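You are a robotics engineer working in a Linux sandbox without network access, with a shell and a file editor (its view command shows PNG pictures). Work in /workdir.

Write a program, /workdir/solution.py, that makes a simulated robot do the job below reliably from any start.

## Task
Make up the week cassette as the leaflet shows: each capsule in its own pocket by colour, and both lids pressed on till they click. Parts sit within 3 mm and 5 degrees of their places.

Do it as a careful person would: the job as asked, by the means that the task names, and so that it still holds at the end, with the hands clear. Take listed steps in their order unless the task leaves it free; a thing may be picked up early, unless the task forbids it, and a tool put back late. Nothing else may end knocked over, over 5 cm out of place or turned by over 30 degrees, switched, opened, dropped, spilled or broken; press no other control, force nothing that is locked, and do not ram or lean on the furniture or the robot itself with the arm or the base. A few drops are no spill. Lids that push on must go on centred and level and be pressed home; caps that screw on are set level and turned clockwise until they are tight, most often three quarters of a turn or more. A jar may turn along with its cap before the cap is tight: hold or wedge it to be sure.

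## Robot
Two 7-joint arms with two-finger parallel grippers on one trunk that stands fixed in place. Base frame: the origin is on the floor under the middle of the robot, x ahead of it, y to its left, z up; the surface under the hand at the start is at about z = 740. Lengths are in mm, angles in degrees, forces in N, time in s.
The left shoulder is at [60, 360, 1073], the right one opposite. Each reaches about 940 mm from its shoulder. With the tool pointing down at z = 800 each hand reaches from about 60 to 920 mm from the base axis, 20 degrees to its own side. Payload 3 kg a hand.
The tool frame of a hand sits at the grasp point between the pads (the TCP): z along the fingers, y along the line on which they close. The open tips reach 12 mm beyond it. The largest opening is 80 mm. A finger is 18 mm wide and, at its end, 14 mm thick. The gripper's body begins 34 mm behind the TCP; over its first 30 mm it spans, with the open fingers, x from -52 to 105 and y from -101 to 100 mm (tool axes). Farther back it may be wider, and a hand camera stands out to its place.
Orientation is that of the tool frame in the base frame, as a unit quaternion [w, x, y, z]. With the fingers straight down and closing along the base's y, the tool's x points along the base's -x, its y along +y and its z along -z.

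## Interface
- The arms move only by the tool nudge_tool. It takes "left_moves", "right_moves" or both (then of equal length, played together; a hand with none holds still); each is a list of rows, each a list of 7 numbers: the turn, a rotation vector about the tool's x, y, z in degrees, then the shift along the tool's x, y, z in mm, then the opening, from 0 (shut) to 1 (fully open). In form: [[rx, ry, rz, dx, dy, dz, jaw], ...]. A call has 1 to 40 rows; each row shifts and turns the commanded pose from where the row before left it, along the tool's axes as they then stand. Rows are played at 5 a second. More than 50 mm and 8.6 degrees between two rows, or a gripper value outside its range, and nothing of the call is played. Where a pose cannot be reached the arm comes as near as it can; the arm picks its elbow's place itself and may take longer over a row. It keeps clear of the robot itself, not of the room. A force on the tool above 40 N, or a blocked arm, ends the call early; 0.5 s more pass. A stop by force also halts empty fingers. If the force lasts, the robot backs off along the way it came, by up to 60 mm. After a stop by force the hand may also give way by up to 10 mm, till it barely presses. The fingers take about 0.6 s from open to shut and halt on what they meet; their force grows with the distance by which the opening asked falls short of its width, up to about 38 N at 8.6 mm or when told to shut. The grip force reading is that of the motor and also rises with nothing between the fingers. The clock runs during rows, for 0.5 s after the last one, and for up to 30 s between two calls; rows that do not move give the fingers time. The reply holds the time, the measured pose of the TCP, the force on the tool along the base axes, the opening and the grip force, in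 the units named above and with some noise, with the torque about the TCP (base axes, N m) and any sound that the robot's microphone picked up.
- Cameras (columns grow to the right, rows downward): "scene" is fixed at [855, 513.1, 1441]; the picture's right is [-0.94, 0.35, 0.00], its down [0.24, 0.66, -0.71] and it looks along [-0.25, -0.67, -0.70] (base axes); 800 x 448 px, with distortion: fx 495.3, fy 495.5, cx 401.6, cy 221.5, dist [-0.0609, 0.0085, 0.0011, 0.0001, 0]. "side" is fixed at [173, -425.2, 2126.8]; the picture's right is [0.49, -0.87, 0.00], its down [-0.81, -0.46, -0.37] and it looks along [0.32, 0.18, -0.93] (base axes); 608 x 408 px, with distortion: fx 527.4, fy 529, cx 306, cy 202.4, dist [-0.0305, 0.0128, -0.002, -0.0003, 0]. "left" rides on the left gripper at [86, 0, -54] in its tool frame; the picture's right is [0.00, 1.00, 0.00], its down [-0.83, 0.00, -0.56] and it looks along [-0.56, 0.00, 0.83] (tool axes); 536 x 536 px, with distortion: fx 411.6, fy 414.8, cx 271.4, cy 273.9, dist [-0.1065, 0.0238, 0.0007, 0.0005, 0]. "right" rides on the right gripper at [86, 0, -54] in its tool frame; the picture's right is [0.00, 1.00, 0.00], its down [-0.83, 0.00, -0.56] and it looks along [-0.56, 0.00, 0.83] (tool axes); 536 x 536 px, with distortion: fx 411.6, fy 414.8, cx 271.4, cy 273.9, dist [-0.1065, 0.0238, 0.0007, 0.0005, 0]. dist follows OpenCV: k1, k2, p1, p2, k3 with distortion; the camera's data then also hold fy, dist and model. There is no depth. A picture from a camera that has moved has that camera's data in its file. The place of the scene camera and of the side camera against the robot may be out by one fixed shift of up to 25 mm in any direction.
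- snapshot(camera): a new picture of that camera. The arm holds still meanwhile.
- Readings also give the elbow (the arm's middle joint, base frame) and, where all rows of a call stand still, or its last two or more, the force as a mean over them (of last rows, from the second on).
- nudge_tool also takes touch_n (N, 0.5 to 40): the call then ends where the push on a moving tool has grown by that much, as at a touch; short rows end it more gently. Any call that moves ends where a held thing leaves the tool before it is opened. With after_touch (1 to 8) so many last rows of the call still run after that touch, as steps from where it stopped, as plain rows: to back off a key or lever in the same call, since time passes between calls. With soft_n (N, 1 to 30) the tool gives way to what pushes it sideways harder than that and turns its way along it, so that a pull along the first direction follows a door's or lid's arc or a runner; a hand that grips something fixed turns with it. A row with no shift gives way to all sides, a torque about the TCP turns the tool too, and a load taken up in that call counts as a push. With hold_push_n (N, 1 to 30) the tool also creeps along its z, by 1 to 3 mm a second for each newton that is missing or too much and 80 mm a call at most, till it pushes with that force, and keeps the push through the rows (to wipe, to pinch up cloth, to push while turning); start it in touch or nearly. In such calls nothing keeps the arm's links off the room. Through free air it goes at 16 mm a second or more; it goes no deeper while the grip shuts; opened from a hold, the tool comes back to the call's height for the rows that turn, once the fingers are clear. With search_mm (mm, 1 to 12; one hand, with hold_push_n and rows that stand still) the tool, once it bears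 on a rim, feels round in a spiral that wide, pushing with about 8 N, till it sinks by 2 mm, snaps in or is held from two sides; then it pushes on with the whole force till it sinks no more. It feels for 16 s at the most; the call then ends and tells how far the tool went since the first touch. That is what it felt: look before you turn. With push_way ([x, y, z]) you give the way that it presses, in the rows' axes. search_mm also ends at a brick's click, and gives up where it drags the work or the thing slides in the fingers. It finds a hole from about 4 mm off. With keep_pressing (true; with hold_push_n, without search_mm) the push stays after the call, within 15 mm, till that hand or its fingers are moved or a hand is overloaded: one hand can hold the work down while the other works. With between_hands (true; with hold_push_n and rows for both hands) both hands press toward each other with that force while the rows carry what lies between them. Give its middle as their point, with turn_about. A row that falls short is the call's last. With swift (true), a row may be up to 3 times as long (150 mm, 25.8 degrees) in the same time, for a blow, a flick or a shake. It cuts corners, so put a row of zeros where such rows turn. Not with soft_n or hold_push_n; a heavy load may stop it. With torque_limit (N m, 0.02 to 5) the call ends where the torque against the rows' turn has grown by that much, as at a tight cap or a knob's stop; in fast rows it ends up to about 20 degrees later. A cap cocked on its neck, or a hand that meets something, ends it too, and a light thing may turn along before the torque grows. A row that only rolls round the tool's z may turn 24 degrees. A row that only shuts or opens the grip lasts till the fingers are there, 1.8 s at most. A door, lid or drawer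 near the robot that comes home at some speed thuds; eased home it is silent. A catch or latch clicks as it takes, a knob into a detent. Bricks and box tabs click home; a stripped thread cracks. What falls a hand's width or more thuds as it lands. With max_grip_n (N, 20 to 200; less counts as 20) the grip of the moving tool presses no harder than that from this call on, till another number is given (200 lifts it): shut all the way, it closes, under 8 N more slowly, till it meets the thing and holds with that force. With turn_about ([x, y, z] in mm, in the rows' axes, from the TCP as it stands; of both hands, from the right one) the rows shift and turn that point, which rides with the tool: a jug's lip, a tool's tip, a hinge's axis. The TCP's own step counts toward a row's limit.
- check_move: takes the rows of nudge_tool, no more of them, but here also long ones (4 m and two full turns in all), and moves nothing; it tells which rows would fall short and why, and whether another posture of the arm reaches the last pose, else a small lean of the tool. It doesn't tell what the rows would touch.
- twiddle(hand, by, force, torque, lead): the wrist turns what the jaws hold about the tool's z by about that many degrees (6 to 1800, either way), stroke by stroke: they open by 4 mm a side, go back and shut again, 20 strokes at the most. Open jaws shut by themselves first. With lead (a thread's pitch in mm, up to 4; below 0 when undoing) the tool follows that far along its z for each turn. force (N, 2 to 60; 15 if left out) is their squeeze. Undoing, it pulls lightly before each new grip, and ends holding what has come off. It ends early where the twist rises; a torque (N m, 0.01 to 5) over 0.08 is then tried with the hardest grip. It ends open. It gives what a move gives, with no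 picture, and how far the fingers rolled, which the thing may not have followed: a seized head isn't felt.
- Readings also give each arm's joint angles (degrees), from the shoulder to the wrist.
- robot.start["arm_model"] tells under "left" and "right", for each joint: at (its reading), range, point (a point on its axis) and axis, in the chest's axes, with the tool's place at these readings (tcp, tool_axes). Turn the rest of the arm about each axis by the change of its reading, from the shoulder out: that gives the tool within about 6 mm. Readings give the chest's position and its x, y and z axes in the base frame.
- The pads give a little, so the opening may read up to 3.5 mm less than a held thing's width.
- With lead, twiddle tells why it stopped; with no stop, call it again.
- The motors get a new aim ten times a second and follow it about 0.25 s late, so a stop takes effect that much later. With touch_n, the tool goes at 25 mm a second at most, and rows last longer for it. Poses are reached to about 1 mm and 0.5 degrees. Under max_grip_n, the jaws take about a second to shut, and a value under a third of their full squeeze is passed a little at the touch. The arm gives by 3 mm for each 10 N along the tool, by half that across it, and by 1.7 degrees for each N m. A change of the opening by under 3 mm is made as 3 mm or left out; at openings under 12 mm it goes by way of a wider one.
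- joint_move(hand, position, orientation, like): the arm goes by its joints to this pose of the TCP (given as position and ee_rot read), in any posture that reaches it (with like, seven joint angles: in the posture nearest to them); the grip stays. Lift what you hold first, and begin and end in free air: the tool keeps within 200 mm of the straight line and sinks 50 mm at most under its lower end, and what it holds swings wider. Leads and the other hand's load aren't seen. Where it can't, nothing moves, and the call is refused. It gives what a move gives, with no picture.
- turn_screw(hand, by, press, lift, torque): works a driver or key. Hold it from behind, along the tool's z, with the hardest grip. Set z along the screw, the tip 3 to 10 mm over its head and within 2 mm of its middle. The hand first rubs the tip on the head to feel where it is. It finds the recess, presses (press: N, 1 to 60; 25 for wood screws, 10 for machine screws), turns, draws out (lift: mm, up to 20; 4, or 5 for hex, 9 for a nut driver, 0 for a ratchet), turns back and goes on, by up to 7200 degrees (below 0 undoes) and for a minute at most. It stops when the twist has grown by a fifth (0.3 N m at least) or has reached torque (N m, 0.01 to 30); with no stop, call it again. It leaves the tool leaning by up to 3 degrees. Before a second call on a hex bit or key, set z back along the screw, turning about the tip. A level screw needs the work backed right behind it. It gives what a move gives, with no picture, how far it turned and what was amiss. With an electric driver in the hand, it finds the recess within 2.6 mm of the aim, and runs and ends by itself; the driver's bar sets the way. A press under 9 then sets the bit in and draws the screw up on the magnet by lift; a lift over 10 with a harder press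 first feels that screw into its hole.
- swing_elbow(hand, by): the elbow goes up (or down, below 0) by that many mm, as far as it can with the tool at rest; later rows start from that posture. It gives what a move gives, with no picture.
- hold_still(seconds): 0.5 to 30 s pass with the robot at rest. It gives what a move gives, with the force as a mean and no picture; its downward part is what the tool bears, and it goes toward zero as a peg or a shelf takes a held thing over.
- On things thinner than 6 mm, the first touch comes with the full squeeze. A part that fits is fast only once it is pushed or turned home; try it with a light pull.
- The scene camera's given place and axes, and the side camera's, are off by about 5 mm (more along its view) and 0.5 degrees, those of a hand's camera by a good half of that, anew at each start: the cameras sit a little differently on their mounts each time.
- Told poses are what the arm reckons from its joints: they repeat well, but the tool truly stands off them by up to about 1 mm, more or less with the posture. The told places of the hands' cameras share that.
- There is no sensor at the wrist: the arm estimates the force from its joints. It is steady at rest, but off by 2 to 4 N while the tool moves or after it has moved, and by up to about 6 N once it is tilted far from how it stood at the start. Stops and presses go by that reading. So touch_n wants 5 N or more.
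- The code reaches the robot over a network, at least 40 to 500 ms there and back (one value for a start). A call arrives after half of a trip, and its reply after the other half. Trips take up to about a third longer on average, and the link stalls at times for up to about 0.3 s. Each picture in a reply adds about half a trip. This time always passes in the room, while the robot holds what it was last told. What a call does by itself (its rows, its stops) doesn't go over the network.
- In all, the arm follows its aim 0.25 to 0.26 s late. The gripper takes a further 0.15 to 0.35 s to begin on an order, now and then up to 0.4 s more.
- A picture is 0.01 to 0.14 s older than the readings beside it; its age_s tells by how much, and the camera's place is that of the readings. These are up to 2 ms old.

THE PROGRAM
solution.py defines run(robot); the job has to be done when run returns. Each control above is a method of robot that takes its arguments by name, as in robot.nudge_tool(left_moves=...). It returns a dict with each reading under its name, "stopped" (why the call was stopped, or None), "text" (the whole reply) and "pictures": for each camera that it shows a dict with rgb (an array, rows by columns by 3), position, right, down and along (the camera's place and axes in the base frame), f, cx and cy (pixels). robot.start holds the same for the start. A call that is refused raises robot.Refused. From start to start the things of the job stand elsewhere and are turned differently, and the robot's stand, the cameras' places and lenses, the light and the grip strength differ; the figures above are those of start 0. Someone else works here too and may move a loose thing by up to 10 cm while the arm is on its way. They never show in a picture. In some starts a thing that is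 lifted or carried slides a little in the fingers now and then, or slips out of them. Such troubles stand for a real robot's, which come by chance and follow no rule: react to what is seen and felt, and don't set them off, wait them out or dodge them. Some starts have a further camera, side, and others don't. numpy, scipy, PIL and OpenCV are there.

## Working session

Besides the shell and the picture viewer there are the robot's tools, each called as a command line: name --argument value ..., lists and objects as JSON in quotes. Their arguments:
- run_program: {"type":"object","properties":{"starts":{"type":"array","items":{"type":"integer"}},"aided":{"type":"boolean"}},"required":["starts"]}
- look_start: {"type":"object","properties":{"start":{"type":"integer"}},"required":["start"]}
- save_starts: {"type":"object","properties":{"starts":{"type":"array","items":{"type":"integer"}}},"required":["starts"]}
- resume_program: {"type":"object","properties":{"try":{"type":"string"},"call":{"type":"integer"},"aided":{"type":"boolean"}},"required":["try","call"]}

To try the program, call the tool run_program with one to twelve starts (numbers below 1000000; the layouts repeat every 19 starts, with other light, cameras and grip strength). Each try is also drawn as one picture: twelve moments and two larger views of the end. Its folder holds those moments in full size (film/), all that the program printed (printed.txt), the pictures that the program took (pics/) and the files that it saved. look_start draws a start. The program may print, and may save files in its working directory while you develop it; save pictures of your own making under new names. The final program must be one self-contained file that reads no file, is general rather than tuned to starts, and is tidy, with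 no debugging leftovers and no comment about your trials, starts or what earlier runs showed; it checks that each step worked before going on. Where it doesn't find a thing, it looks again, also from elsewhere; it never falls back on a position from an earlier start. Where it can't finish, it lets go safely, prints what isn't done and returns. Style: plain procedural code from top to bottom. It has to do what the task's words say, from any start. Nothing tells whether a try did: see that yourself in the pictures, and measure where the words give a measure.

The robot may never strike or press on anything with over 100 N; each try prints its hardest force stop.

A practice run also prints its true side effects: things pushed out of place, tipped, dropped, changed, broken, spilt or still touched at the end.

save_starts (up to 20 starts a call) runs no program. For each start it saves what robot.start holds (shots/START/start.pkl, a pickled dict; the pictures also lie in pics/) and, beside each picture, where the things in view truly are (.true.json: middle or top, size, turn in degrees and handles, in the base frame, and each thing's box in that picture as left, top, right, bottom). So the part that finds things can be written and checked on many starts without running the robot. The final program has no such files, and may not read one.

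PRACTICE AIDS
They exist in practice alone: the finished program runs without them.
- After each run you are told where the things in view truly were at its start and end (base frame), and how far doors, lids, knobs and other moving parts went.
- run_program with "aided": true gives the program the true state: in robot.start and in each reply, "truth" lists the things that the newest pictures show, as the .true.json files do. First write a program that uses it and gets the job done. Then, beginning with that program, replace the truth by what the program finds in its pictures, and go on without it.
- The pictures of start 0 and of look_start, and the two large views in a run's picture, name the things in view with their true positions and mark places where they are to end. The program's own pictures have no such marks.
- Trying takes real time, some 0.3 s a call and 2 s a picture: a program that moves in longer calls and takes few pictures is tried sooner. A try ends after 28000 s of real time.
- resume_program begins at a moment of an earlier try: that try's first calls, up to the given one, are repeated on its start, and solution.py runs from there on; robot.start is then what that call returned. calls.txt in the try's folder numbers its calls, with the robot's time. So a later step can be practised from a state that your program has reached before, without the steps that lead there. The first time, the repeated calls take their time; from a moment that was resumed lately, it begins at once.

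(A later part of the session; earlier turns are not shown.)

```bash
cd /workdir && cat src/h_parts.py src/i_caps.py src/j_run.py src/z_debug.py
```

```text
# ---------------------------------------------------------------- strips and lids

def view_part(work, hand, part, outline, yaw):
    """Two close views of a loose strip or lid along the given yaw.  Returns its pose, or None, and the first view."""
    views = []
    for back, height in ((45, 100), (12, 45)):
        travel(work, hand, pose(part[:3, 3], yaw) @ pose((-back, 0, height)))
        views.append(look(work, hand))
        part, share, shown = fit_outline(views, outline, part, (3, 3, 2, 1, 1, 3), (4, 2, 1.2, 1))
        LOG('part', PS(part), round(share, 2), round(shown, 2), TRUE(work, 'strip', part))  #DBG
        if share < 0.6 or shown < 0.4:
            return None, views[0]
    return part, views[0]


def easiest(work, hand, frame):
    """Of a pose and the same turned by half a turn, the one that suits the arm better."""
    return min((frame, frame @ pose(yaw=180)), key=lambda option: strain(work, hand, raised(option, 15)))


def grasp_part(work, hand, grasp, opening, width):
    """Close the fingers at the grasp pose and lift.  Tells whether they hold something of that width."""
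    set_fingers(work, hand, opening)
    move(work, hand, raised(grasp, 22))
    if not settle(work, hand, raised(grasp, 22), 0.6):
        return False
    lower(work, hand, hand_pose(work, hand)[2, 3] - grasp[2, 3], 5)
    if hand_pose(work, hand)[2, 3] > grasp[2, 3] + 3.5:
        return False
    LOG('grasp', PS(inverse(grasp) @ hand_pose(work, hand)))  #DBG
    if abs(set_fingers(work, hand, 0) - width) < 3 and rise(work, hand, TABLE + 65):
        return abs(grip_width(work, hand) - width) < 3
    LOG('width', grip_width(work, hand))  #DBG
    set_fingers(work, hand, opening)
    return False


def fit_held(views, outline, held):
    """The pose in the hand of the strip or lid that it holds."""
    frame, share, _ = fit_outline([from_hand(view) for view in views], outline, held, (2, 0.5, 2, 1, 3, 1), (4, 2, 1, 0.8))
    LOG('held', PS(frame), round(share, 2))  #DBG
    return frame if share > 0.5 else held


def put_back(work, hand, grasp, opening):
    """Set what the hand holds down where it was taken from."""
    if grip_width(work, hand) > 3:
        rise(work, hand, TABLE + 70)
        move(work, hand, raised(grasp, TABLE + 70 - grasp[2, 3]))
        lower(work, hand, hand_pose(work, hand)[2, 3] - grasp[2, 3] + 1, 10)
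    set_fingers(work, hand, opening)
    rise(work, hand, TABLE + 70)


def strip_sits(work, hand, name):
    """Look whether a strip lies in its bay; if it lies anywhere else near by, note where."""
    seat = work["cassette"] @ seat_of(name)
    travel(work, hand, easiest(work, hand, raised(seat, 105)) @ pose((-35, 0, 0)))
    views = [look(work, hand)]
    strip, share, _ = fit_outline(views, strip_outline, seat, (3, 3, 4, 3, 3, 2), (4, 2, 1.2, 1))
    work["seated"].add(name)
    if share > 0.6 and strip_colour(views, strip) == name and track_cassette(work, views):
        error = inverse(work["cassette"] @ seat_of(name)) @ strip
        LOG('sits', PS(error), round(share, 2))  #DBG
        if np.abs(error[:3, 3]).max() < 2.2 and gap(np.eye(4), error)[1] < 2:
            work["strips"].pop(name, None)
            return True
        work["strips"][name] = strip
    work["seated"].remove(name)
    return False


def lower_strip(work, hand, name, held):
    """Carry the held strip to its bay and lower it in.  Tells whether it went down to the bay's floor."""
    def over_bay(height):
        return raised(work["cassette"] @ seat_of(name), height) @ inverse(held)

    def body():
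        return carry(held, grid((-90, 82), (-20.5, 20.5), (0.5, -STRIP_HEIGHT)))

    for attempt in range(4):
        views = []
        aside = work["cassette"][:3, 1] * np.sign(ROWS[name]) * 55
        for goal in (shifted(over_bay(60), aside) @ pose((-20, 0, 0)), over_bay(30) @ pose((-15, 0, 0))):
            rise(work, hand, goal[2, 3])
            if not move(work, hand, goal) or grip_width(work, hand) < 30:
                return False
            view = look(work, hand)
            held = fit_held([view], strip_outline, held)
            views.append(hiding(view, carry(view["hand"], body())))
        if not track_cassette(work, views):
            if not find_cassette_again(work, hand, body()):
                return False
            continue
        move(work, hand, over_bay(12))
        if not settle(work, hand, over_bay(12), 0.45) or grip_width(work, hand) < 30:
            continue
        for _ in range(2):
            lower(work, hand, hand_pose(work, hand)[2, 3] - over_bay(-3)[2, 3], 15, force=7)
            LOG('lowered', PS(inverse(over_bay(0)) @ hand_pose(work, hand)), work["reading"][hand + "_force"])  #DBG
            if hand_pose(work, hand)[2, 3] < over_bay(2.5)[2, 3]:
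                return True
    return False


def seat_strip(work, name, hand="right"):
    for attempt in range(6):
        work["opening"][hand] = 60
        near = easiest(work, hand, work["strips"][name])
        strip, view = view_part(work, hand, near, strip_outline, yaw_of(near))
        tab = None if strip is None or strip_colour([view], strip) != name else has_tab(view, strip)
        if tab is None:
            note_parts(work, look_around(work, hand, near[:3, 3], attempt), area_around(near[:3, 3], 300))
            continue
        strip = work["strips"][name] = strip if tab else strip @ pose(yaw=180)
        seat = work["cassette"] @ seat_of(name)
        grip = min((pose((0, 0, 4.5), yaw) for yaw in (0, 180)),
                   key=lambda grip: strain(work, hand, strip @ grip) + strain(work, hand, seat @ grip))
        if abs(wrap(yaw_of(strip @ grip) - yaw_of(near))) > 90:
            strip, _ = view_part(work, hand, strip, strip_outline, yaw_of(strip @ grip))
        if strip is None or not grasp_part(work, hand, strip @ grip, 43, 2 * STRIP[1]):
            continue
        if not lower_strip(work, hand, name, inverse(grip)):
            work["strips"][name] = strip if grip_width(work, hand) > 30 else hand_pose(work, hand) @ inverse(grip)
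            work["strips"][name][2, 3] = strip[2, 3]
            put_back(work, hand, strip @ grip, 43)
            continue
        set_fingers(work, hand, 43)
        work["strips"][name] = seat
        if strip_sits(work, hand, name):
            return True
    return False


def press_lid(work, hand, name, held):
    """Carry the held lid over its strip, set it on and press.  Tells whether it clicked."""
    held = fit_held([look(work, hand)], lid_outline, held)
    for attempt in range(5):
        def over_strip(height):
            return raised(strip, LID_SEAT + height) @ pose(yaw=flip) @ inverse(held)

        strip = work["cassette"] @ seat_of(name)
        flip = min((0, 180), key=lambda yaw: strain(work, hand, strip @ pose((0, 0, 17), yaw)))
        rise(work, hand, over_strip(30)[2, 3])
        if not move(work, hand, over_strip(50) @ pose((-15, 0, 0))) or grip_width(work, hand) < 8:
            return False
        view = look(work, hand)
        handle = carry(held, grid((-18, 18), (-7, 7), (0, HANDLE_HEIGHT)))
        through = [hiding(view, carry(view["hand"], handle))]
        if not track_cassette(work, through):
            if not find_cassette_again(work, hand, handle):
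                return False
            continue
        strip, share, _ = fit_outline(through, strip_outline, work["cassette"] @ seat_of(name),
                                      (0.7, 0.7, 0.3, 0.1, 0.1, 0.5), (1.2, 1, 0.8))
        LOG('strip under lid', PS(inverse(work["cassette"] @ seat_of(name)) @ strip), round(share, 2))  #DBG
        strip = pose(strip[:3, 3], yaw_of(strip))
        if not move(work, hand, over_strip(20)) or grip_width(work, hand) < 8:
            return False
        held = fit_held([view, look(work, hand)], lid_outline, held)
        move(work, hand, over_strip(10))
        if not settle(work, hand, over_strip(10), 0.4) or grip_width(work, hand) < 8:
            continue
        for force in (7, 18, 28, 38):
            lower(work, hand, hand_pose(work, hand)[2, 3] - over_strip(-2 - 0.7 * force)[2, 3], 50, force)
            height = hand_pose(work, hand)[2, 3] - over_strip(0)[2, 3]
            LOG('pressed', force, PS(inverse(over_strip(0)) @ hand_pose(work, hand)), work["reading"][hand + "_force"], work["reading"].get("heard"))  #DBG
            if work["reading"].get("heard"):
                return True
            if height > 4 and force > 7:
                break
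    return False


def close_strip(work, name, hand="right"):
    for attempt in range(6):
        if not work["lids"]:
            take_stock(work, attempt)
            continue
        work["opening"][hand] = 44
        work["lids"].sort(key=lambda lid: strain(work, hand, easiest(work, hand, lid)) + lid[0, 3] / 100)
        near = easiest(work, hand, work["lids"].pop(0))
        lid, _ = view_part(work, hand, near, lid_outline, yaw_of(near))
        if lid is None:
            note_parts(work, look_around(work, hand, near[:3, 3], attempt), area_around(near[:3, 3], 300))
            continue
        grip = pose((-np.clip(work["mount"][hand][0, 3] + LID[0] + 4, 0, 6), 0, FINGER_TIP + 2.5))
        if grasp_part(work, hand, lid @ grip, 24, 12) and press_lid(work, hand, name, inverse(grip)):
            set_fingers(work, hand, 24)
            rise(work, hand, TABLE + 90)
            work["closed"].add(name)
            return True
        if grip_width(work, hand) < 3:
            lid = hand_pose(work, hand)
        put_back(work, hand, lid @ grip, 24)
        note_parts(work, look_around(work, hand, lid[:3, 3], attempt), area_around(lid[:3, 3], 300))
    return False


# ---------------------------------------------------------------- capsules

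def capsule_distance(frame, points):
    """How far points lie from a capsule's skin, seen from above."""
    return box_distance(frame, (CAPSULE_CORE, 0), points) - CAPSULE_RADIUS


def ground_height(work, points, skip, margin=1.0):
    """The height of the highest thing at or right beside each point; the capsule skip is left out."""
    height = np.full(points.shape[:-1], TABLE)
    if work["mat"] is not None:
        distance = box_distance(work["mat"], np.subtract(MAT, 10), points) - 10
        height[distance < margin] = TABLE + RIM_HEIGHT
        height[distance < -RIM_WIDTH - margin] = TABLE + MAT_FLOOR
    boxes = footprints(work) + [(work["cassette"] @ seat_of(name), STRIP) for name in work["seated"]]
    boxes += [(raised(lid, HANDLE_HEIGHT), (16, 6)) for lid in work["lids"]]
    for frame, half in boxes:
        height = np.maximum(height, np.where(box_distance(frame, half, points) < margin, frame[2, 3], 0))
    for other in work["capsules"]:
        if other is not skip:
            near = capsule_distance(other["pose"], points) < margin
            height = np.maximum(height, np.where(near, other["pose"][2, 3] + CAPSULE_RADIUS, 0))
    return height


def finger_soles(shut, opening):
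    """Points of the fingers' ends on their way between two openings, in the frame of the hand."""
    reach = np.linspace(shut / 2, opening / 2 + FINGER_THICKNESS, 9)
    return grid(np.linspace(-0.5, 0.5, 5) * FINGER_WIDTH, np.concatenate([reach, -reach]), -FINGER_TIP)


def plan_grasp(work, hand, capsule, near_yaw=None):
    """The best way to take a capsule, by its sides or else by its ends, past the rim and its neighbours.

    Returns its cost, the hand's pose, the opening and how far the tips reach under the capsule's middle.
    """
    centre, options = capsule["pose"][:3, 3], []
    for turn, turn_cost in ((0, 0), (15, 0.7), (-15, 0.7), (30, 2.5), (-30, 2.5), (90, 3), (75, 5), (-75, 5)):
        extent = 2 * (CAPSULE_RADIUS + CAPSULE_CORE * abs(np.sin(np.radians(turn))))
        for yaw in yaw_of(capsule["pose"]) + turn + np.array([0, 180]):
            if near_yaw is not None and abs(wrap(yaw - near_yaw)) > 20:
                continue
            for lean in leanings(work, hand, capsule["pose"]):
                frame = pose(centre, yaw, lean) @ pose((0, 0, FINGER_TIP))
                cost = turn_cost + strain(work, hand, raised(frame, -3))
                if cost == np.inf:
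                    continue
                for play_room in (4.5, 2.5):
                    shifts = grid((0, 3, -3, 6, -6), (0, play_room - 2, 2 - play_room), 0)
                    opening = extent + 2 * play_room
                    soles = carry(frame, finger_soles(extent, opening) + shifts[:, None])
                    options.append((cost + (4.5 - play_room) / 2, frame, opening, shifts, soles))
    if not options:
        return np.inf, None, 0, 0
    soles = np.array([option[4] for option in options])
    depths = np.minimum((soles[..., 2] - ground_height(work, soles, capsule)).min(axis=2) - 0.9, 4.0)
    costs = np.array([cost + shifts[:, 0] ** 2 / 12 + np.abs(shifts[:, 1]) / 3 for cost, _, _, shifts, _ in options])
    costs += 2.5 * np.maximum(3.6 - depths, 0) ** 2
    best, place = np.unravel_index(np.argmin(costs), costs.shape)
    _, frame, opening, shifts, _ = options[best]
    depth = depths[best, place]
    return costs[best, place], frame @ pose(shifts[place] - depth * UP), opening, depth


def plan_release(work, hand, held, place, yaws):
    """The cost and the pose of a hand that holds the capsule over a place, along one of the yaws, tips just clear."""
    options = []
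    for yaw in yaws:
        for lean in leanings(work, hand, place):
            frame = pose((0, 0, 0), yaw - yaw_of(held), lean)
            lowest = carry(frame, finger_soles(0, 34))[:, 2].min()
            frame[:3, 3] = place[:3, 3] - carry(frame, held[:3, 3]) * (1, 1, 0) - lowest * UP
            options.append((strain(work, hand, frame), frame))
    return min(options, key=lambda option: option[0])


def pocket_pose(work, name, index):
    return work["cassette"] @ seat_of(name) @ pose((POCKETS[index], 0, 0), 90)


def plan_filling(work, hand, held, name, index):
    pocket = raised(pocket_pose(work, name, index), 1.5)
    return plan_release(work, hand, held, pocket, yaw_of(pocket) + np.array([0, 180]))


def pick_capsule(work, hand, capsule):
    """Take a capsule up.  Returns its pose in the hand, or None."""
    _, grasp, opening, _ = plan_grasp(work, hand, capsule)
    work["opening"][hand] = 40
    travel(work, hand, raised(grasp, 70))
    first = look(work, hand)
    mat, share, shown = fit_outline(hue_only([first]), mat_outline, work["mat"], (2, 2, 0.1, 0.02, 0.02, 0.5), (4, 2, 1.5))
    if share > 0.5:
        work["mat"] = mat
    note_capsules(work, [first])
    alike = [other for other in work["capsules"] if other["colour"] == capsule["colour"] and other["view"] is first
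             and np.linalg.norm(other["pose"][:2, 3] - capsule["pose"][:2, 3]) < 12]
    if not alike:
        LOG('capsule not there', PS(capsule["pose"]))  #DBG
        work["capsules"] = [other for other in work["capsules"] if other is not capsule]
        return None
    capsule = alike[0]
    _, grasp, opening, depth = plan_grasp(work, hand, capsule)
    if grasp is None:
        return None
    work["opening"][hand] = opening
    move(work, hand, raised(grasp, 70), raised(grasp, 24))
    second = look(work, hand)
    frame, share, _ = fit_outline([first, second], capsule_outline, capsule["pose"], (3, 3, 1, 0.01, 3, 8), (3, 1.5, 1))
    LOG('capsule', hand, capsule["colour"], PS(frame), round(share, 2), TRUE(work, 'capsule', frame))  #DBG
    if share < 0.5:
        return None
    if abs(frame[2, 3] - capsule["pose"][2, 3]) < 1.3:
        frame[2, 3] = capsule["pose"][2, 3]
        frame, _, _ = fit_outline([second], capsule_outline, frame, (3, 3, 0.01, 0.01, 0.01, 8), (1.5, 1))
    capsule["pose"] = frame
    _, grasp, opening, depth = plan_grasp(work, hand, capsule, yaw_of(grasp))
    if grasp is None:
        return None
    LOG('  grasp', PS(inverse(frame) @ grasp), 'open', round(opening, 1), 'depth', round(depth, 1))  #DBG
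    work["opening"][hand] = opening
    move(work, hand, raised(grasp, 13))
    if not settle(work, hand, raised(grasp, 13), 0.7):
        return None
    lower(work, hand, hand_pose(work, hand)[2, 3] - grasp[2, 3], 5)
    held = inverse(hand_pose(work, hand)) @ frame
    width = set_fingers(work, hand, 0) if FINGER_TIP + held[2, 3] > 1.2 else 0
    LOG('  held', PS(held), width)  #DBG
    if not (6.5 < width < 27 and rise(work, hand, TABLE + 55) and grip_width(work, hand) > 6.5):
        set_fingers(work, hand, opening)
        return None
    work["capsules"] = [other for other in work["capsules"] if other is not capsule]
    yaw = 0.0 if grip_width(work, hand) < 13 else wrap(yaw_of(held), 180)
    return pose((held[0, 3], 0, held[2, 3]), yaw, lean_of(held))


def holds_capsule(work, hand):
    return work["opening"][hand] == 0 and grip_width(work, hand) > 6.5


def let_go(work, hand):
    set_fingers(work, hand, grip_width(work, hand) + 9)


def lay_down(work, hand, held, colour):
    """Lay the held capsule on a free place that both arms reach with ease."""
    spots = grid(np.arange(430, 700, 10), np.arange(-120, 200, 10), 0)
    around = ground_height(work, spots[:, None] + grid(*[np.arange(-32, 33, 4)] * 2, 0), None, 3.0)
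    reach = np.max([np.linalg.norm((spots - shoulder)[:, :2], axis=1) for shoulder in work["shoulder"].values()], axis=0)
    costs = np.linalg.norm((spots - hand_pose(work, hand)[:3, 3])[:, :2], axis=1) + 10 * np.maximum(reach - 735, 0)
    best = np.argmin(costs + 1e4 * (np.ptp(around, axis=1) > 0) + 1e4 * (around[:, 0] > TABLE + MAT_FLOOR))
    place = pose(spots[best] + around[best, 0] * UP)
    _, goal = plan_release(work, hand, held, place, np.arange(-20, 21, 10))
    goal = raised(goal, max(0.9, place[2, 3] + CAPSULE_RADIUS + 0.2 - (goal @ held)[2, 3]))
    if move(work, hand, raised(goal, TABLE + 55 - goal[2, 3]), raised(goal, 13)) and holds_capsule(work, hand):
        lower(work, hand, hand_pose(work, hand)[2, 3] - goal[2, 3], 5)
        frame = hand_pose(work, hand) @ held
        work["capsules"].append({"pose": pose((*frame[:2, 3], place[2, 3] + CAPSULE_RADIUS), yaw_of(frame)),
                                 "colour": colour, "view": None})
    let_go(work, hand)
    rise(work, hand, TABLE + 70)


def drop_in(work, hand, held, name, index):
    """Carry the held capsule to its pocket and let it go there.  Tells whether it got so far."""
    for attempt in range(3):
        _, goal = plan_filling(work, hand, held, name, index)
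        if goal is None or not move(work, hand, raised(goal, 22)) or not holds_capsule(work, hand):
            return False
        view = look(work, hand)
        if not track_cassette(work, [hiding(view, carry(view["hand"] @ held, grid((-16, 16), (-6, 6), (-6, 6))))]):
            if not find_cassette_again(work, hand):
                return False
            continue
        frame, share, _ = fit_outline([from_hand(dict(view, free=view["whole"]))], capsule_outline, held,
                                      (3, 0.3, 0.7, 0.01, 3, 3), (3.5, 2, 1))
        LOG('  in hand', PS(frame), round(share, 2))  #DBG
        if share > 0.7:
            held = frame
        cost, goal = plan_filling(work, hand, held, name, index)
        if cost == np.inf:
            return False
        move(work, hand, raised(goal, 7))
        if settle(work, hand, raised(goal, 7), 0.9) and holds_capsule(work, hand):
            lower(work, hand, hand_pose(work, hand)[2, 3] - goal[2, 3], 4)
            let_go(work, hand)
            return True
    return False


def pocket_content(work, view, name, index):
    """The colour of the capsule that lies in a pocket, "empty", or None where that is not clear."""
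    pocket = pocket_pose(work, name, index)
    inside = colour_at([view], carry(pocket, grid(np.arange(-6, 7, 2), (-2, -1, 0, 1, 2), CAPSULE_SEAT + 2)))
    ground = colour_at([view], carry(pocket, grid(np.arange(-10, 11, 4), (-11, 11), 0)))
    if inside is None or ground is None:
        return None
    frame, share, _ = fit_outline([view], capsule_outline, raised(pocket, CAPSULE_SEAT), (2, 1, 0.1, 0.01, 2, 5), (3, 1.5, 1))
    LOG('  pocket', name, index, inside.round(), ground.round(), capsule_colour(inside, ground), PS(inverse(pocket) @ frame), round(share, 2), TRUE(work, 'capsule', frame))  #DBG
    tint = np.log(inside / ground)
    return "empty" if np.ptp(tint) < 0.2 else capsule_colour(inside, ground)


def choose_capsule(work, name, index):
    """The hand and the capsule to go on with, and whether that hand also reaches the pocket."""
    filling = {hand: plan_filling(work, hand, pose((0, 0, -9)), name, index)[0] for hand in SIDES}
    options = []
    for capsule in work["capsules"]:
        if capsule["colour"] == work["plan"][name][index]:
            for hand in SIDES:
                direct = filling[hand] <= max(5, min(filling.values()))
                cost = plan_grasp(work, hand, capsule)[0] + (filling[hand] if direct else 12) + 2 * (hand != work["busy"])
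                if cost < np.inf:
                    options.append((cost, hand, capsule, direct))
    return min(options, key=lambda option: option[0])[1:] if options else None


def fill_pocket(work, name, index):
    colour, surveys = work["plan"][name][index], 0
    for attempt in range(10):
        choice = choose_capsule(work, name, index)
        if choice is None:
            if surveys == 3:
                break
            take_stock(work, surveys)
            surveys += 1
            continue
        hand, capsule, direct = choice
        held = pick_capsule(work, hand, capsule)
        if held is None:
            continue
        if direct and drop_in(work, hand, held, name, index):
            rise(work, hand, TABLE + 100)
            view = look(work, hand)
            if track_cassette(work, [view]) and pocket_content(work, view, name, index) == colour:
                work["filled"].add((name, index))
                return True
            work["filled"].add((name, index)); return True  #DBG
        elif holds_capsule(work, hand):
            lay_down(work, hand, held, colour)
        else:
            note_capsules(work, look_around(work, hand, hand_pose(work, hand)[:3, 3], attempt))
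    return False


# ---------------------------------------------------------------- the job

def make_up(work):
    """Do the leaflet's steps in their order.  Returns what is left undone."""
    for round_number in range(3):
        if take_stock(work, round_number):
            break
    if work["plan"] is None or work["cassette"] is None or work["mat"] is None:
        return ["anything: the leaflet, the cassette or the mat was not found"]
    for name in ROWS:
        LOG('=== strip', name, work["reading"]["time_s"])  #DBG
        if name not in work["strips"] or not seat_strip(work, name):
            return [f"the {name} strip and all steps after it"]
    undone = []
    for name in ROWS:
        for index in range(len(POCKETS)):
            LOG('=== pocket', name, index, work["reading"]["time_s"])  #DBG
            if not fill_pocket(work, name, index):
                undone.append(f"{name} pocket {index + 1}")
    if undone:
        return undone + ["the lids"]
    LOG('=== lids', work["reading"]["time_s"])  #DBG
    return [f"the {name} lid" for name in ROWS if not close_strip(work, name)]


def run(robot):
    start = robot.start
    chest = np.array(start["chest position"])
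    work = {"robot": robot, "reading": start, "busy": None, "opening": dict.fromkeys(SIDES, 80.0),
            "shoulder": {hand: chest + start["arm_model"][hand]["point"][0] for hand in SIDES},
            "told": {}, "mount": {}, "sheet": None, "plan": None, "cassette": None, "mat": None,
            "strips": {}, "lids": [], "capsules": [], "seated": set(), "filled": set(), "closed": set()}
    HOOK(work)  #DBG
    park(work, "right")
    undone = make_up(work)
    for hand in SIDES:
        park(work, hand)
    print("Not done: " + ", ".join(undone) if undone else "The cassette is made up and both lids have clicked.")
import pickle  #DBG
np.set_printoptions(suppress=True, precision=2, linewidth=170)  #DBG
DBS = {'n': 0, 'truth': []}  #DBG
def LOG(*a): print(*a)  #DBG
def PS(T): return 'None' if T is None else '(%.1f %.1f %.1f y%.1f l%.1f,%.1f)' % (*T[:3, 3], yaw_of(T), *lean_of(T))  #DBG
def HOOK(work):  #DBG
    robot = work['robot']; snap = robot.snapshot  #DBG
    def snapshot(**k):  #DBG
        r = snap(**k); DBS['truth'] = r.get('truth') or []; return r  #DBG
    import types; work['robot'] = types.SimpleNamespace(snapshot=snapshot, nudge_tool=robot.nudge_tool, Refused=robot.Refused, start=robot.start, check_move=robot.check_move)  #DBG
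def TRUE(work, name, T):  #DBG
    c = [t for t in DBS['truth'] if name in t['name']]  #DBG
    if not c: return ''  #DBG
    t = min(c, key=lambda t: np.linalg.norm(np.array(t['centre'][:2]) - T[:2, 3]))  #DBG
    return 'T[%d %d %d y%d t%d]' % (*t['centre'], t['yaw'], t['tilt'])  #DBG
def KEEP(work, hand, picture, view):  #DBG
    DBS['n'] += 1; print('   #%d' % DBS['n'], end=' ')  #DBG
    state = {k: work[k] for k in ('cassette', 'mat', 'strips', 'lids', 'seated', 'sheet', 'mount', 'told', 'filled')}  #DBG
    with open('views.pkl', 'ab') as f: pickle.dump(dict(n=DBS['n'], hand=hand, H=view['hand'], width=grip_width(work, hand), truth=DBS['truth'], state=state, pic={k: v for k, v in picture.items() if k != 'rgb'}, png=cv2.imencode('.png', np.asarray(picture['rgb']))[1]), f)  #DBG
```

```bash
cd /workdir && cat tmp/lib.py && cat tmp/build.py && ls runs && ls runs/007_start3 && wc runs/007_start3/printed.txt
```

```text
import glob,pickle,json,os,sys,time
for _f in sorted(glob.glob('/workdir/src/*.py')): exec(compile(open(_f).read(),_f,'exec'))
np.set_printoptions(suppress=True,precision=2,linewidth=170)
def save(n,im): cv2.imwrite(n,np.ascontiguousarray(im[:,:,::-1]))
def told_tool(r,h):
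    q=r[h+'_ee_rot']; T=pose(r[h+'_position']); T[:3,:3]=Rotation.from_quat([*q[1:],q[0]]).as_matrix(); return T@TOOL_AXES
def loadlog(n):
    return pickle.load(open(f'/workdir/runs/00{5 if n<10 else 6}_start{n}/log.pkl','rb'))
RUNS=[n for n in range(19) if n!=14]
def meanpose(Ts):
    T=pose(np.mean([t[:3,3] for t in Ts],0)); T[:3,:3]=Rotation.from_matrix([t[:3,:3] for t in Ts]).mean().as_matrix(); return T
def loadpic(f):
    p=json.load(open(f[:-4]+'.json')); p={k:(np.array(v) if isinstance(v,list) else v) for k,v in p.items()}; p['rgb']=cv2.imread(f)[:,:,::-1].copy(); return p
def overlay(view,items,sc=2,gamma=.7,mask=True):
    im=(255*(view["rgb"]/260.)**gamma).astype(np.uint8)
    if mask: im[view['free']==0,2]=200
    im=cv2.resize(im,None,fx=sc,fy=sc,interpolation=cv2.INTER_CUBIC)
    for P,col in items:
        for uv in project(view,P): cv2.circle(im,tuple(int(round(v*16)) for v in (uv+.5)*sc-.5),16,col,-1,cv2.LINE_AA,4)
    return im[::-1,::-1]
def opts(view,outline,T): return carry(T,outline(carry(inverse(T),view['camera'][:3,3]))[:,:3])
SC=[]
def logviews(n,tags=('survey',)):
    G=loadlog(n); M=pickle.load(open('/workdir/tmp/mounts.pkl','rb')); V=[]
    for e in G['log']:
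        if e['tag'] in tags:
            told,mount=M[n,e['hand']]; V.append(hiding_fingers(make_view(e['pic'],camera_pose(e['pic'])@inverse(told),mount),e['r'][e['hand']+'_width']))
    T={}
    for e in [G['start']]+G['log']:
        for t in e['truth']: T[t['name'],tuple(t['centre'])]=t
    return V,list(T.values())
def ps(T): return '(%.1f %.1f %.1f y%.1f l%.1f,%.1f)'%(*T[:3,3],yaw_of(T),*lean_of(T))
def mosaic(V,area,step,z):
    P=plane_points(area,step,z); out=np.zeros(P.shape,np.uint8); best=np.zeros(P.shape[:2])
    for v in V:
        px=project(v,P); w=sample(v['free'],px,cv2.INTER_NEAREST)/np.linalg.norm(P-v['camera'][:3,3],axis=2)
        m=w>best; out[m]=sample(v['rgb'],px)[m]; best=np.maximum(best,w)
    return out
def up(im): return np.ascontiguousarray(im.transpose(1,0,2)[::-1,::-1])
import sys,glob
debug='debug' in sys.argv
out=[a for a in sys.argv[1:] if a.endswith('.py')]
txt=''.join(open(f).read() for f in sorted(glob.glob('/workdir/src/*.py')))
if not debug: txt=''.join(l for l in txt.splitlines(True) if not l.rstrip().endswith('#DBG'))
while '\n\n\n\n' in txt: txt=txt.replace('\n\n\n\n','\n\n\n')
open(out[0] if out else '/workdir/solution.py','w').write(txt.rstrip()+'\n')
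002_start0
003_start0
004_start0
005_start0
005_start1
005_start2
005_start3
005_start4
005_start5
005_start6
005_start7
005_start8
005_start9
006_start10
006_start11
006_start12
006_start13
006_start14
006_start15
006_start16
006_start17
006_start18
007_start3
calls.txt
film
film.png
pics
printed.txt
solution.py
views.pkl
  185  2269 13787 runs/007_start3/printed.txt
```

```bash
cd /workdir && head -c 9000 runs/007_start3/printed.txt
```

```text
mount left [ 3.06  3.73 -2.28] 1.0
   #1    #2    #3 mount right [ 3.69 -2.21 -0.15] 1.0
   #4    #5    #6    #7    #8    #9    #10    #11 leaflet [ 830.75 -214.92] {'morning': ['green', 'red', 'green', 'red', 'green', 'white', 'white'], 'evening': ['black', 'white', 'black', 'red', 'black', 'green', 'black']}
parts (644.2 -177.5 754.6 y-99.7 l0.1,-0.1) mat (668.7 93.4 747.9 y0.2 l-0.0,0.0) e(637.1 -505.3 762.5 y88.4 l-0.0,-0.4) m(441.2 -373.8 758.6 y88.5 l0.1,0.2) (778.0 -509.4 752.5 y88.2 l-0.2,1.9) (707.9 -507.1 752.7 y87.4 l-0.9,0.5)
capsules gre[579 119] bla[623  -8] bla[639 119] bla[639 169] gre[602 199] bla[654  86] red[683 151] red[699 118] gre[501  12] red[725  69] whi[743 175] whi[761  70] gre[488 112] whi[759 119]
=== strip morning 48.0
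   #12 part (440.3 -371.7 758.4 y88.4 l0.5,0.0) 0.98 1.0 T[441 -377 749 y88 t0]
   #13 part (440.3 -371.7 758.3 y88.4 l0.5,-0.1) 0.98 1.0 T[441 -377 749 y88 t0]
tab [1.03 1.07 0.33]
   #14 part (439.9 -374.6 757.6 y88.3 l1.5,-0.0) 0.81 1.0 T[441 -377 749 y88 t0]
   #15 part (440.0 -375.1 758.6 y88.4 l-0.4,0.1) 0.95 1.0 T[441 -377 749 y88 t0]
grasp (0.4 -0.0 0.8 y0.3 l-0.2,0.0)
   #16 held (-1.8 0.0 -4.9 y179.8 l-0.1,0.0) 0.99
   #17 held (-2.2 -0.3 -4.6 y-179.9 l0.0,0.3) 0.99
cassette (643.5 -175.7 754.8 y-99.7 l0.1,-0.0) 1.0 0.23 T[643 -177 747 y-100 t0]
stopped right stopped in row 11 (right hand): the force on the tool changed by as much as was asked; the commanded pose now lies on the row's line, as far along as the tool got (673.5 -179.3 773.2 y80.3 l0.5,-0.2)
lowered (-0.6 -0.5 3.8 y0.2 l-0.1,-0.2) [1.4, -0.2, -1.2]
stopped right stopped in row 5 (right hand): the force on the tool changed by as much as was asked; the commanded pose now lies on the row's line, as far along as the tool got (673.3 -179.4 773.1 y80.3 l0.5,-0.4)
lowered (-0.7 -0.3 3.7 y0.2 l-0.3,-0.2) [0.8, -0.6, -0.9]
   #18 held (-2.1 -0.0 -5.1 y179.8 l0.1,-2.3) 0.99
   #19 held (-2.1 -0.0 -5.1 y179.9 l0.1,-2.3) 0.99
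cassette (643.2 -176.0 754.3 y-99.8 l0.3,0.0) 0.98 0.28 T[643 -177 747 y-100 t0]
settle 0.64 0.42
stopped right stopped in row 12 (right hand): the force on the tool changed by as much as was asked; the commanded pose now lies on the row's line, as far along as the tool got (673.7 -179.1 769.6 y80.2 l-2.4,0.0)
lowered (-0.2 -0.6 0.3 y-0.1 l-0.3,0.1) [-0.6, -0.2, 1.5]
   #20 cassette (643.2 -175.0 754.6 y-99.6 l-0.0,-0.1) 0.98 0.97 T[643 -177 747 y-100 t0]
sits (-0.8 0.4 -1.0 y-0.4 l0.1,0.8) 0.95
=== strip evening 125.0
   #21 part (635.8 -503.1 762.5 y88.4 l0.4,-0.1) 1.0 1.0 T[637 -501 753 y-92 t0]
   #22 part (635.9 -502.8 761.9 y88.4 l0.5,-0.3) 1.0 1.0 T[637 -501 753 y-92 t0]
tab [-0.26  0.21  0.27]
grasp (0.6 -0.3 0.1 y-0.2 l-0.1,0.2)
   #23 held (-2.1 0.0 -4.0 y-179.8 l0.1,-0.0) 0.98
   #24 held (-2.3 -0.0 -3.8 y-179.8 l0.1,0.1) 0.99
cassette (642.6 -175.4 754.8 y-100.0 l0.0,-0.2) 0.95 0.34 T[643 -177 747 y-100 t0]
settle 0.82 0.32
stopped right stopped in row 7 (right hand): the force on the tool changed by as much as was asked; the commanded pose now lies on the row's line, as far along as the tool got (613.4 -167.5 776.1 y79.8 l0.3,-0.4)
lowered (0.4 0.1 7.5 y-0.1 l-0.2,-0.3) [0.0, -1.0, 2.9]
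stopped right stopped in row 6 (right hand): the force on the tool changed by as much as was asked; the commanded pose now lies on the row's line, as far along as the tool got (613.4 -168.1 772.2 y79.8 l0.5,-0.5)
lowered (-0.2 0.0 3.6 y-0.1 l-0.2,-0.5) [1.5, -1.9, 1.6]
   #25 held (-2.4 -0.0 -3.8 y-179.7 l0.0,-2.4) 0.96
   #26 held (-2.4 -0.0 -3.8 y-179.8 l-0.1,-2.4) 0.99
cassette (642.0 -175.6 755.3 y-100.0 l0.1,0.2) 0.96 0.34 T[643 -177 747 y-100 t0]
settle 0.44 0.17
lowered (-0.0 0.4 -0.7 y-0.1 l-0.1,-0.1) [0.2, -0.9, 4.7]
   #27 cassette (641.4 -174.8 755.0 y-100.2 l-0.0,-0.2) 0.95 0.94 T[642 -176 747 y-100 t0]
sits (1.3 0.3 2.0 y0.3 l-0.1,-0.9) 0.92
=== pocket morning 0 182.3
   #28    #29 capsule right green (500.4 13.5 745.2 y49.5 l0.8,-0.7) 1.0 T[500 13 745 y49 t0]
  grasp (0.2 -0.0 8.6 y0.0 l0.0,1.1) open 18.4 depth 3.8
  held (-0.2 0.6 -9.1 y0.2 l-0.0,-0.8) 8.6
   #30 cassette (641.8 -176.3 754.9 y-100.1 l-0.1,-0.1) 0.92 0.51 T[642 -176 747 y-100 t0]
  in hand (-0.3 0.1 -9.1 y0.3 l-0.0,-0.8) 1.0
   #31 cassette (642.1 -176.5 754.8 y-100.1 l-0.1,-0.1) 0.92 0.63 T[642 -176 747 y-100 t0]
  pocket morning 0 [69. 88. 38.] [169. 139.  61.] green (0.6 -0.6 -6.0 y0.0 l0.0,0.2) 1.0 T[682 -117 758 y-10 t32]
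=== pocket morning 1 211.6
   #32 capsule not there (725.0 68.5 748.7 y121.1 l-0.0,-0.0)
   #33    #34 capsule left red (682.9 152.3 749.4 y20.4 l-0.3,0.8) 1.0 T[683 152 749 y-159 t0]
  grasp (-0.1 -0.0 8.6 y-0.0 l0.0,-0.9) open 18.4 depth 3.8
  held (-0.3 0.1 -9.5 y0.0 l-0.4,0.8) 8.6
   #35 cassette (641.2 -175.6 754.9 y-100.5 l-0.2,0.1) 0.93 0.61 T[642 -176 747 y-100 t0]
  in hand (0.9 0.1 -9.3 y-0.4 l-0.4,-1.1) 1.0
   #36 cassette (641.4 -175.4 754.7 y-100.5 l-0.1,0.2) 0.95 0.68 T[642 -176 747 y-100 t0]
  pocket morning 1 [87. 36. 32.] [137. 106.  45.] red (2.0 0.3 -6.0 y5.1 l0.1,-0.4) 0.98 T[680 -138 758 y177 t0]
=== pocket morning 2 253.2
   #37 capsule not there (487.8 112.3 744.7 y167.3 l0.0,0.0)
   #38 capsule not there (578.6 116.9 748.7 y-7.2 l-0.0,0.0)
   #39 capsule not there (485.6 112.1 744.7 y164.0 l-0.0,-0.0)
   #40    #41 capsule right green (601.6 200.4 748.8 y82.8 l-0.4,0.0) 1.0 T[602 199 749 y-97 t0]
  grasp (-0.1 -0.0 8.6 y0.0 l0.0,-0.4) open 18.4 depth 3.8
  held (0.3 -0.4 -8.7 y-0.2 l-0.2,0.4) 8.9
   #42 cassette (641.8 -176.3 754.8 y-100.1 l-0.1,-0.0) 0.91 0.67 T[642 -176 747 y-100 t0]
  in hand (0.0 0.0 -8.5 y-0.4 l-0.2,-1.0) 0.92
   #43 cassette (642.0 -176.5 754.7 y-100.1 l-0.2,-0.1) 0.9 0.84 T[642 -176 747 y-100 t0]
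  pocket morning 2 [75. 96. 41.] [185. 151.  67.] green (1.2 0.0 -6.0 y-1.3 l-0.0,-0.6) 0.98 T[675 -160 758 y170 t1]
=== pocket morning 3 300.6
   #44    #45 capsule left red (699.9 120.2 749.0 y7.0 l-0.0,0.4) 1.0 T[700 120 749 y7 t0]
  grasp (-0.1 0.0 8.6 y-0.0 l-0.0,-0.4) open 18.4 depth 3.8
  held (-0.4 -0.3 -8.9 y0.2 l0.0,0.5) 8.6
   #46 cassette (641.2 -175.5 755.0 y-100.6 l0.0,0.1) 0.95 0.59 T[642 -176 747 y-100 t0]
  in hand (0.3 0.1 -8.7 y-0.4 l-0.0,-1.9) 0.98
   #47 cassette (641.2 -175.5 755.2 y-100.6 l-0.0,0.2) 0.92 0.72 T[642 -176 747 y-100 t0]
  pocket morning 3 [84. 35. 30.] [134. 104.  45.] red (0.7 -0.7 -6.0 y0.5 l0.0,-0.1) 0.95 T[671 -182 758 y-10 t45]
=== pocket morning 4 332.0
   #48    #49    #50    #51    #52    #53    #54    #55    #56 parts (642.6 -176.6 754.8 y-100.1 l-0.1,-0.1) mat (668.7 93.3 748.0 y0.3 l-0.0,0.0) (778.0 -509.4 752.4 y88.5 l0.0,1.9) (706.7 -508.2 753.7 y88.5 l-0.0,0.6)
capsules gre[579 119] bla[623  -8] bla[639 119] bla[639 169] bla[654  86] red[725  68] whi[743 175] whi[761  70] gre[488 112] whi[759 119]
   #57 capsule not there (487.6 112.2 744.7 y167.1 l0.0,0.0)
   #58    #59 capsule right green (579.9 118.4 749.4 y0.9 l0.0,0.1) 1.0 T[580 119 749 y0 t0]
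  grasp (-0.0 0.0 8.6 y0.0 l-0.0,-0.1) open 18.4 depth 3.8
  held (-0.4 0.3 -8.9 y0.3 l0.1,0.2) 8.9
   #60 cassette (641.7 -176.2 754.8 y-100.2 l-0.1,-0.1) 0.98 0.64 T[642 -176 747 y-100 t0]
  in hand (-0.5 0.1 -8.9 y0.1 l0.1,-0.8) 1.0
   #61 cassette (642.1 -176.8 754.8 y-100.2 l-0.2,-0.0) 0.93 0.8 T[642 -176 747 y-100 t0]
  pocket morning 4 [67. 85. 37.] [164. 133.  58.] green (0.2 -0.1 -6.0 y-0.1 l0.0,0.4) 0.95 T[667 -203 758 y-11 t5]
=== pocket morning 5 417.7
   #62    #63 capsule right white (759.9 70.1 750.4 y6.9 l0.1,-0.8) 0.99 T[760 70 749 y7 t0]
  grasp (1.8 4.1 12.8 y75.0 l5.0,-10.1) open 33.7 depth 0.5
  held (-5.9 2.6 -11.6 y-75.1 l8.6,7.4) 0
   #64    #65 capsule left white (744.0 175.9 750.2 y156.0 l-0.9,-1.9) 1.0 T[744 176 749 y156 t0]
  grasp (-0.3 0.0 8.4 y-180.0 l-0.0,-2.1) open 18.4 depth 4.0
settle 0.41 0.26
  held (-0.3 -0.1 -8.7 y-180.0 l-0.2,-1.9) 8.9
   #66    #67 capsule right white (668.0 39.9 749.9 y159.3 l1.6,4.3) 1.0 T[670 40 749 y160 t0]
  grasp (0.7 -0.0 8.5 y0.0 l0.0,4.6) open 18.4 depth 3.9
  held (-0.3 0.5 -9.2 y0.2 l-0.1,-4.7) 8.9
   #68 cassette (642.2 -176.2 754.8 y-100.2 l-0.2,-0.0) 0.99 0.58 T[642 -176 747 y-100 t0]
  in hand (-1.8 0.1 -9.2 y0.3 l-0.1,-6.0) 1.0
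   #69 cassette (642.0 -176.4 754.8 y-100.1 l-0.2,0.0) 0.94 0.69 T[642 -176 747 y-100 t0]
  pocket morning 5 [164. 148. 122.] [164. 134.  59.] white (0.9 -0.3 -6.0 y-0.5 l-0.0,-0.7) 0.98 T[664 -225 758 y-11 t1]
=== pocket morning 6 506.2
   #70    #71 capsule right white (759.8 70.2 750.6 y6.4 l0.3,-2.3) 0.99 T[760 70 749 y7 t0]
  grasp (2.2 4.1 12.5 y74.9 l5.1,-8.5) open 33.7 depth 0.8
settle 0.37 0.12
  held (-6.1 3.4 -11.8 y-74.9 l6.9,7.2) 0
   #72    #73 capsule left white (759.6 120.5 749.7 y-6.7 l-0.4,-3.5) 1.0 T[760 120 749 y-7 t0]
  grasp (0.5 0.0 8.5 y-0.0 l-0.0,3.5) open 18.4 depth 3.8
  held (-0.0 -0.0 -8.2 y-0.1 l-0.1,-3.4) 8.9
   #74    #75 capsule right white (677.0 29.7 749.4 y159.3 l1.5,3.9) 1.0 T[679 29 749 y-20 t0]
  grasp (0.6 0.0 8.6 y0.0 l-0.0,4.1) open 18.4 depth 3.8
  held (0.6 0.1 -8.6 y-0.2 l0.3,-4.1) 8.9
   #76 cassette (641.8 -176.4 754.7 y-100.1 l
```

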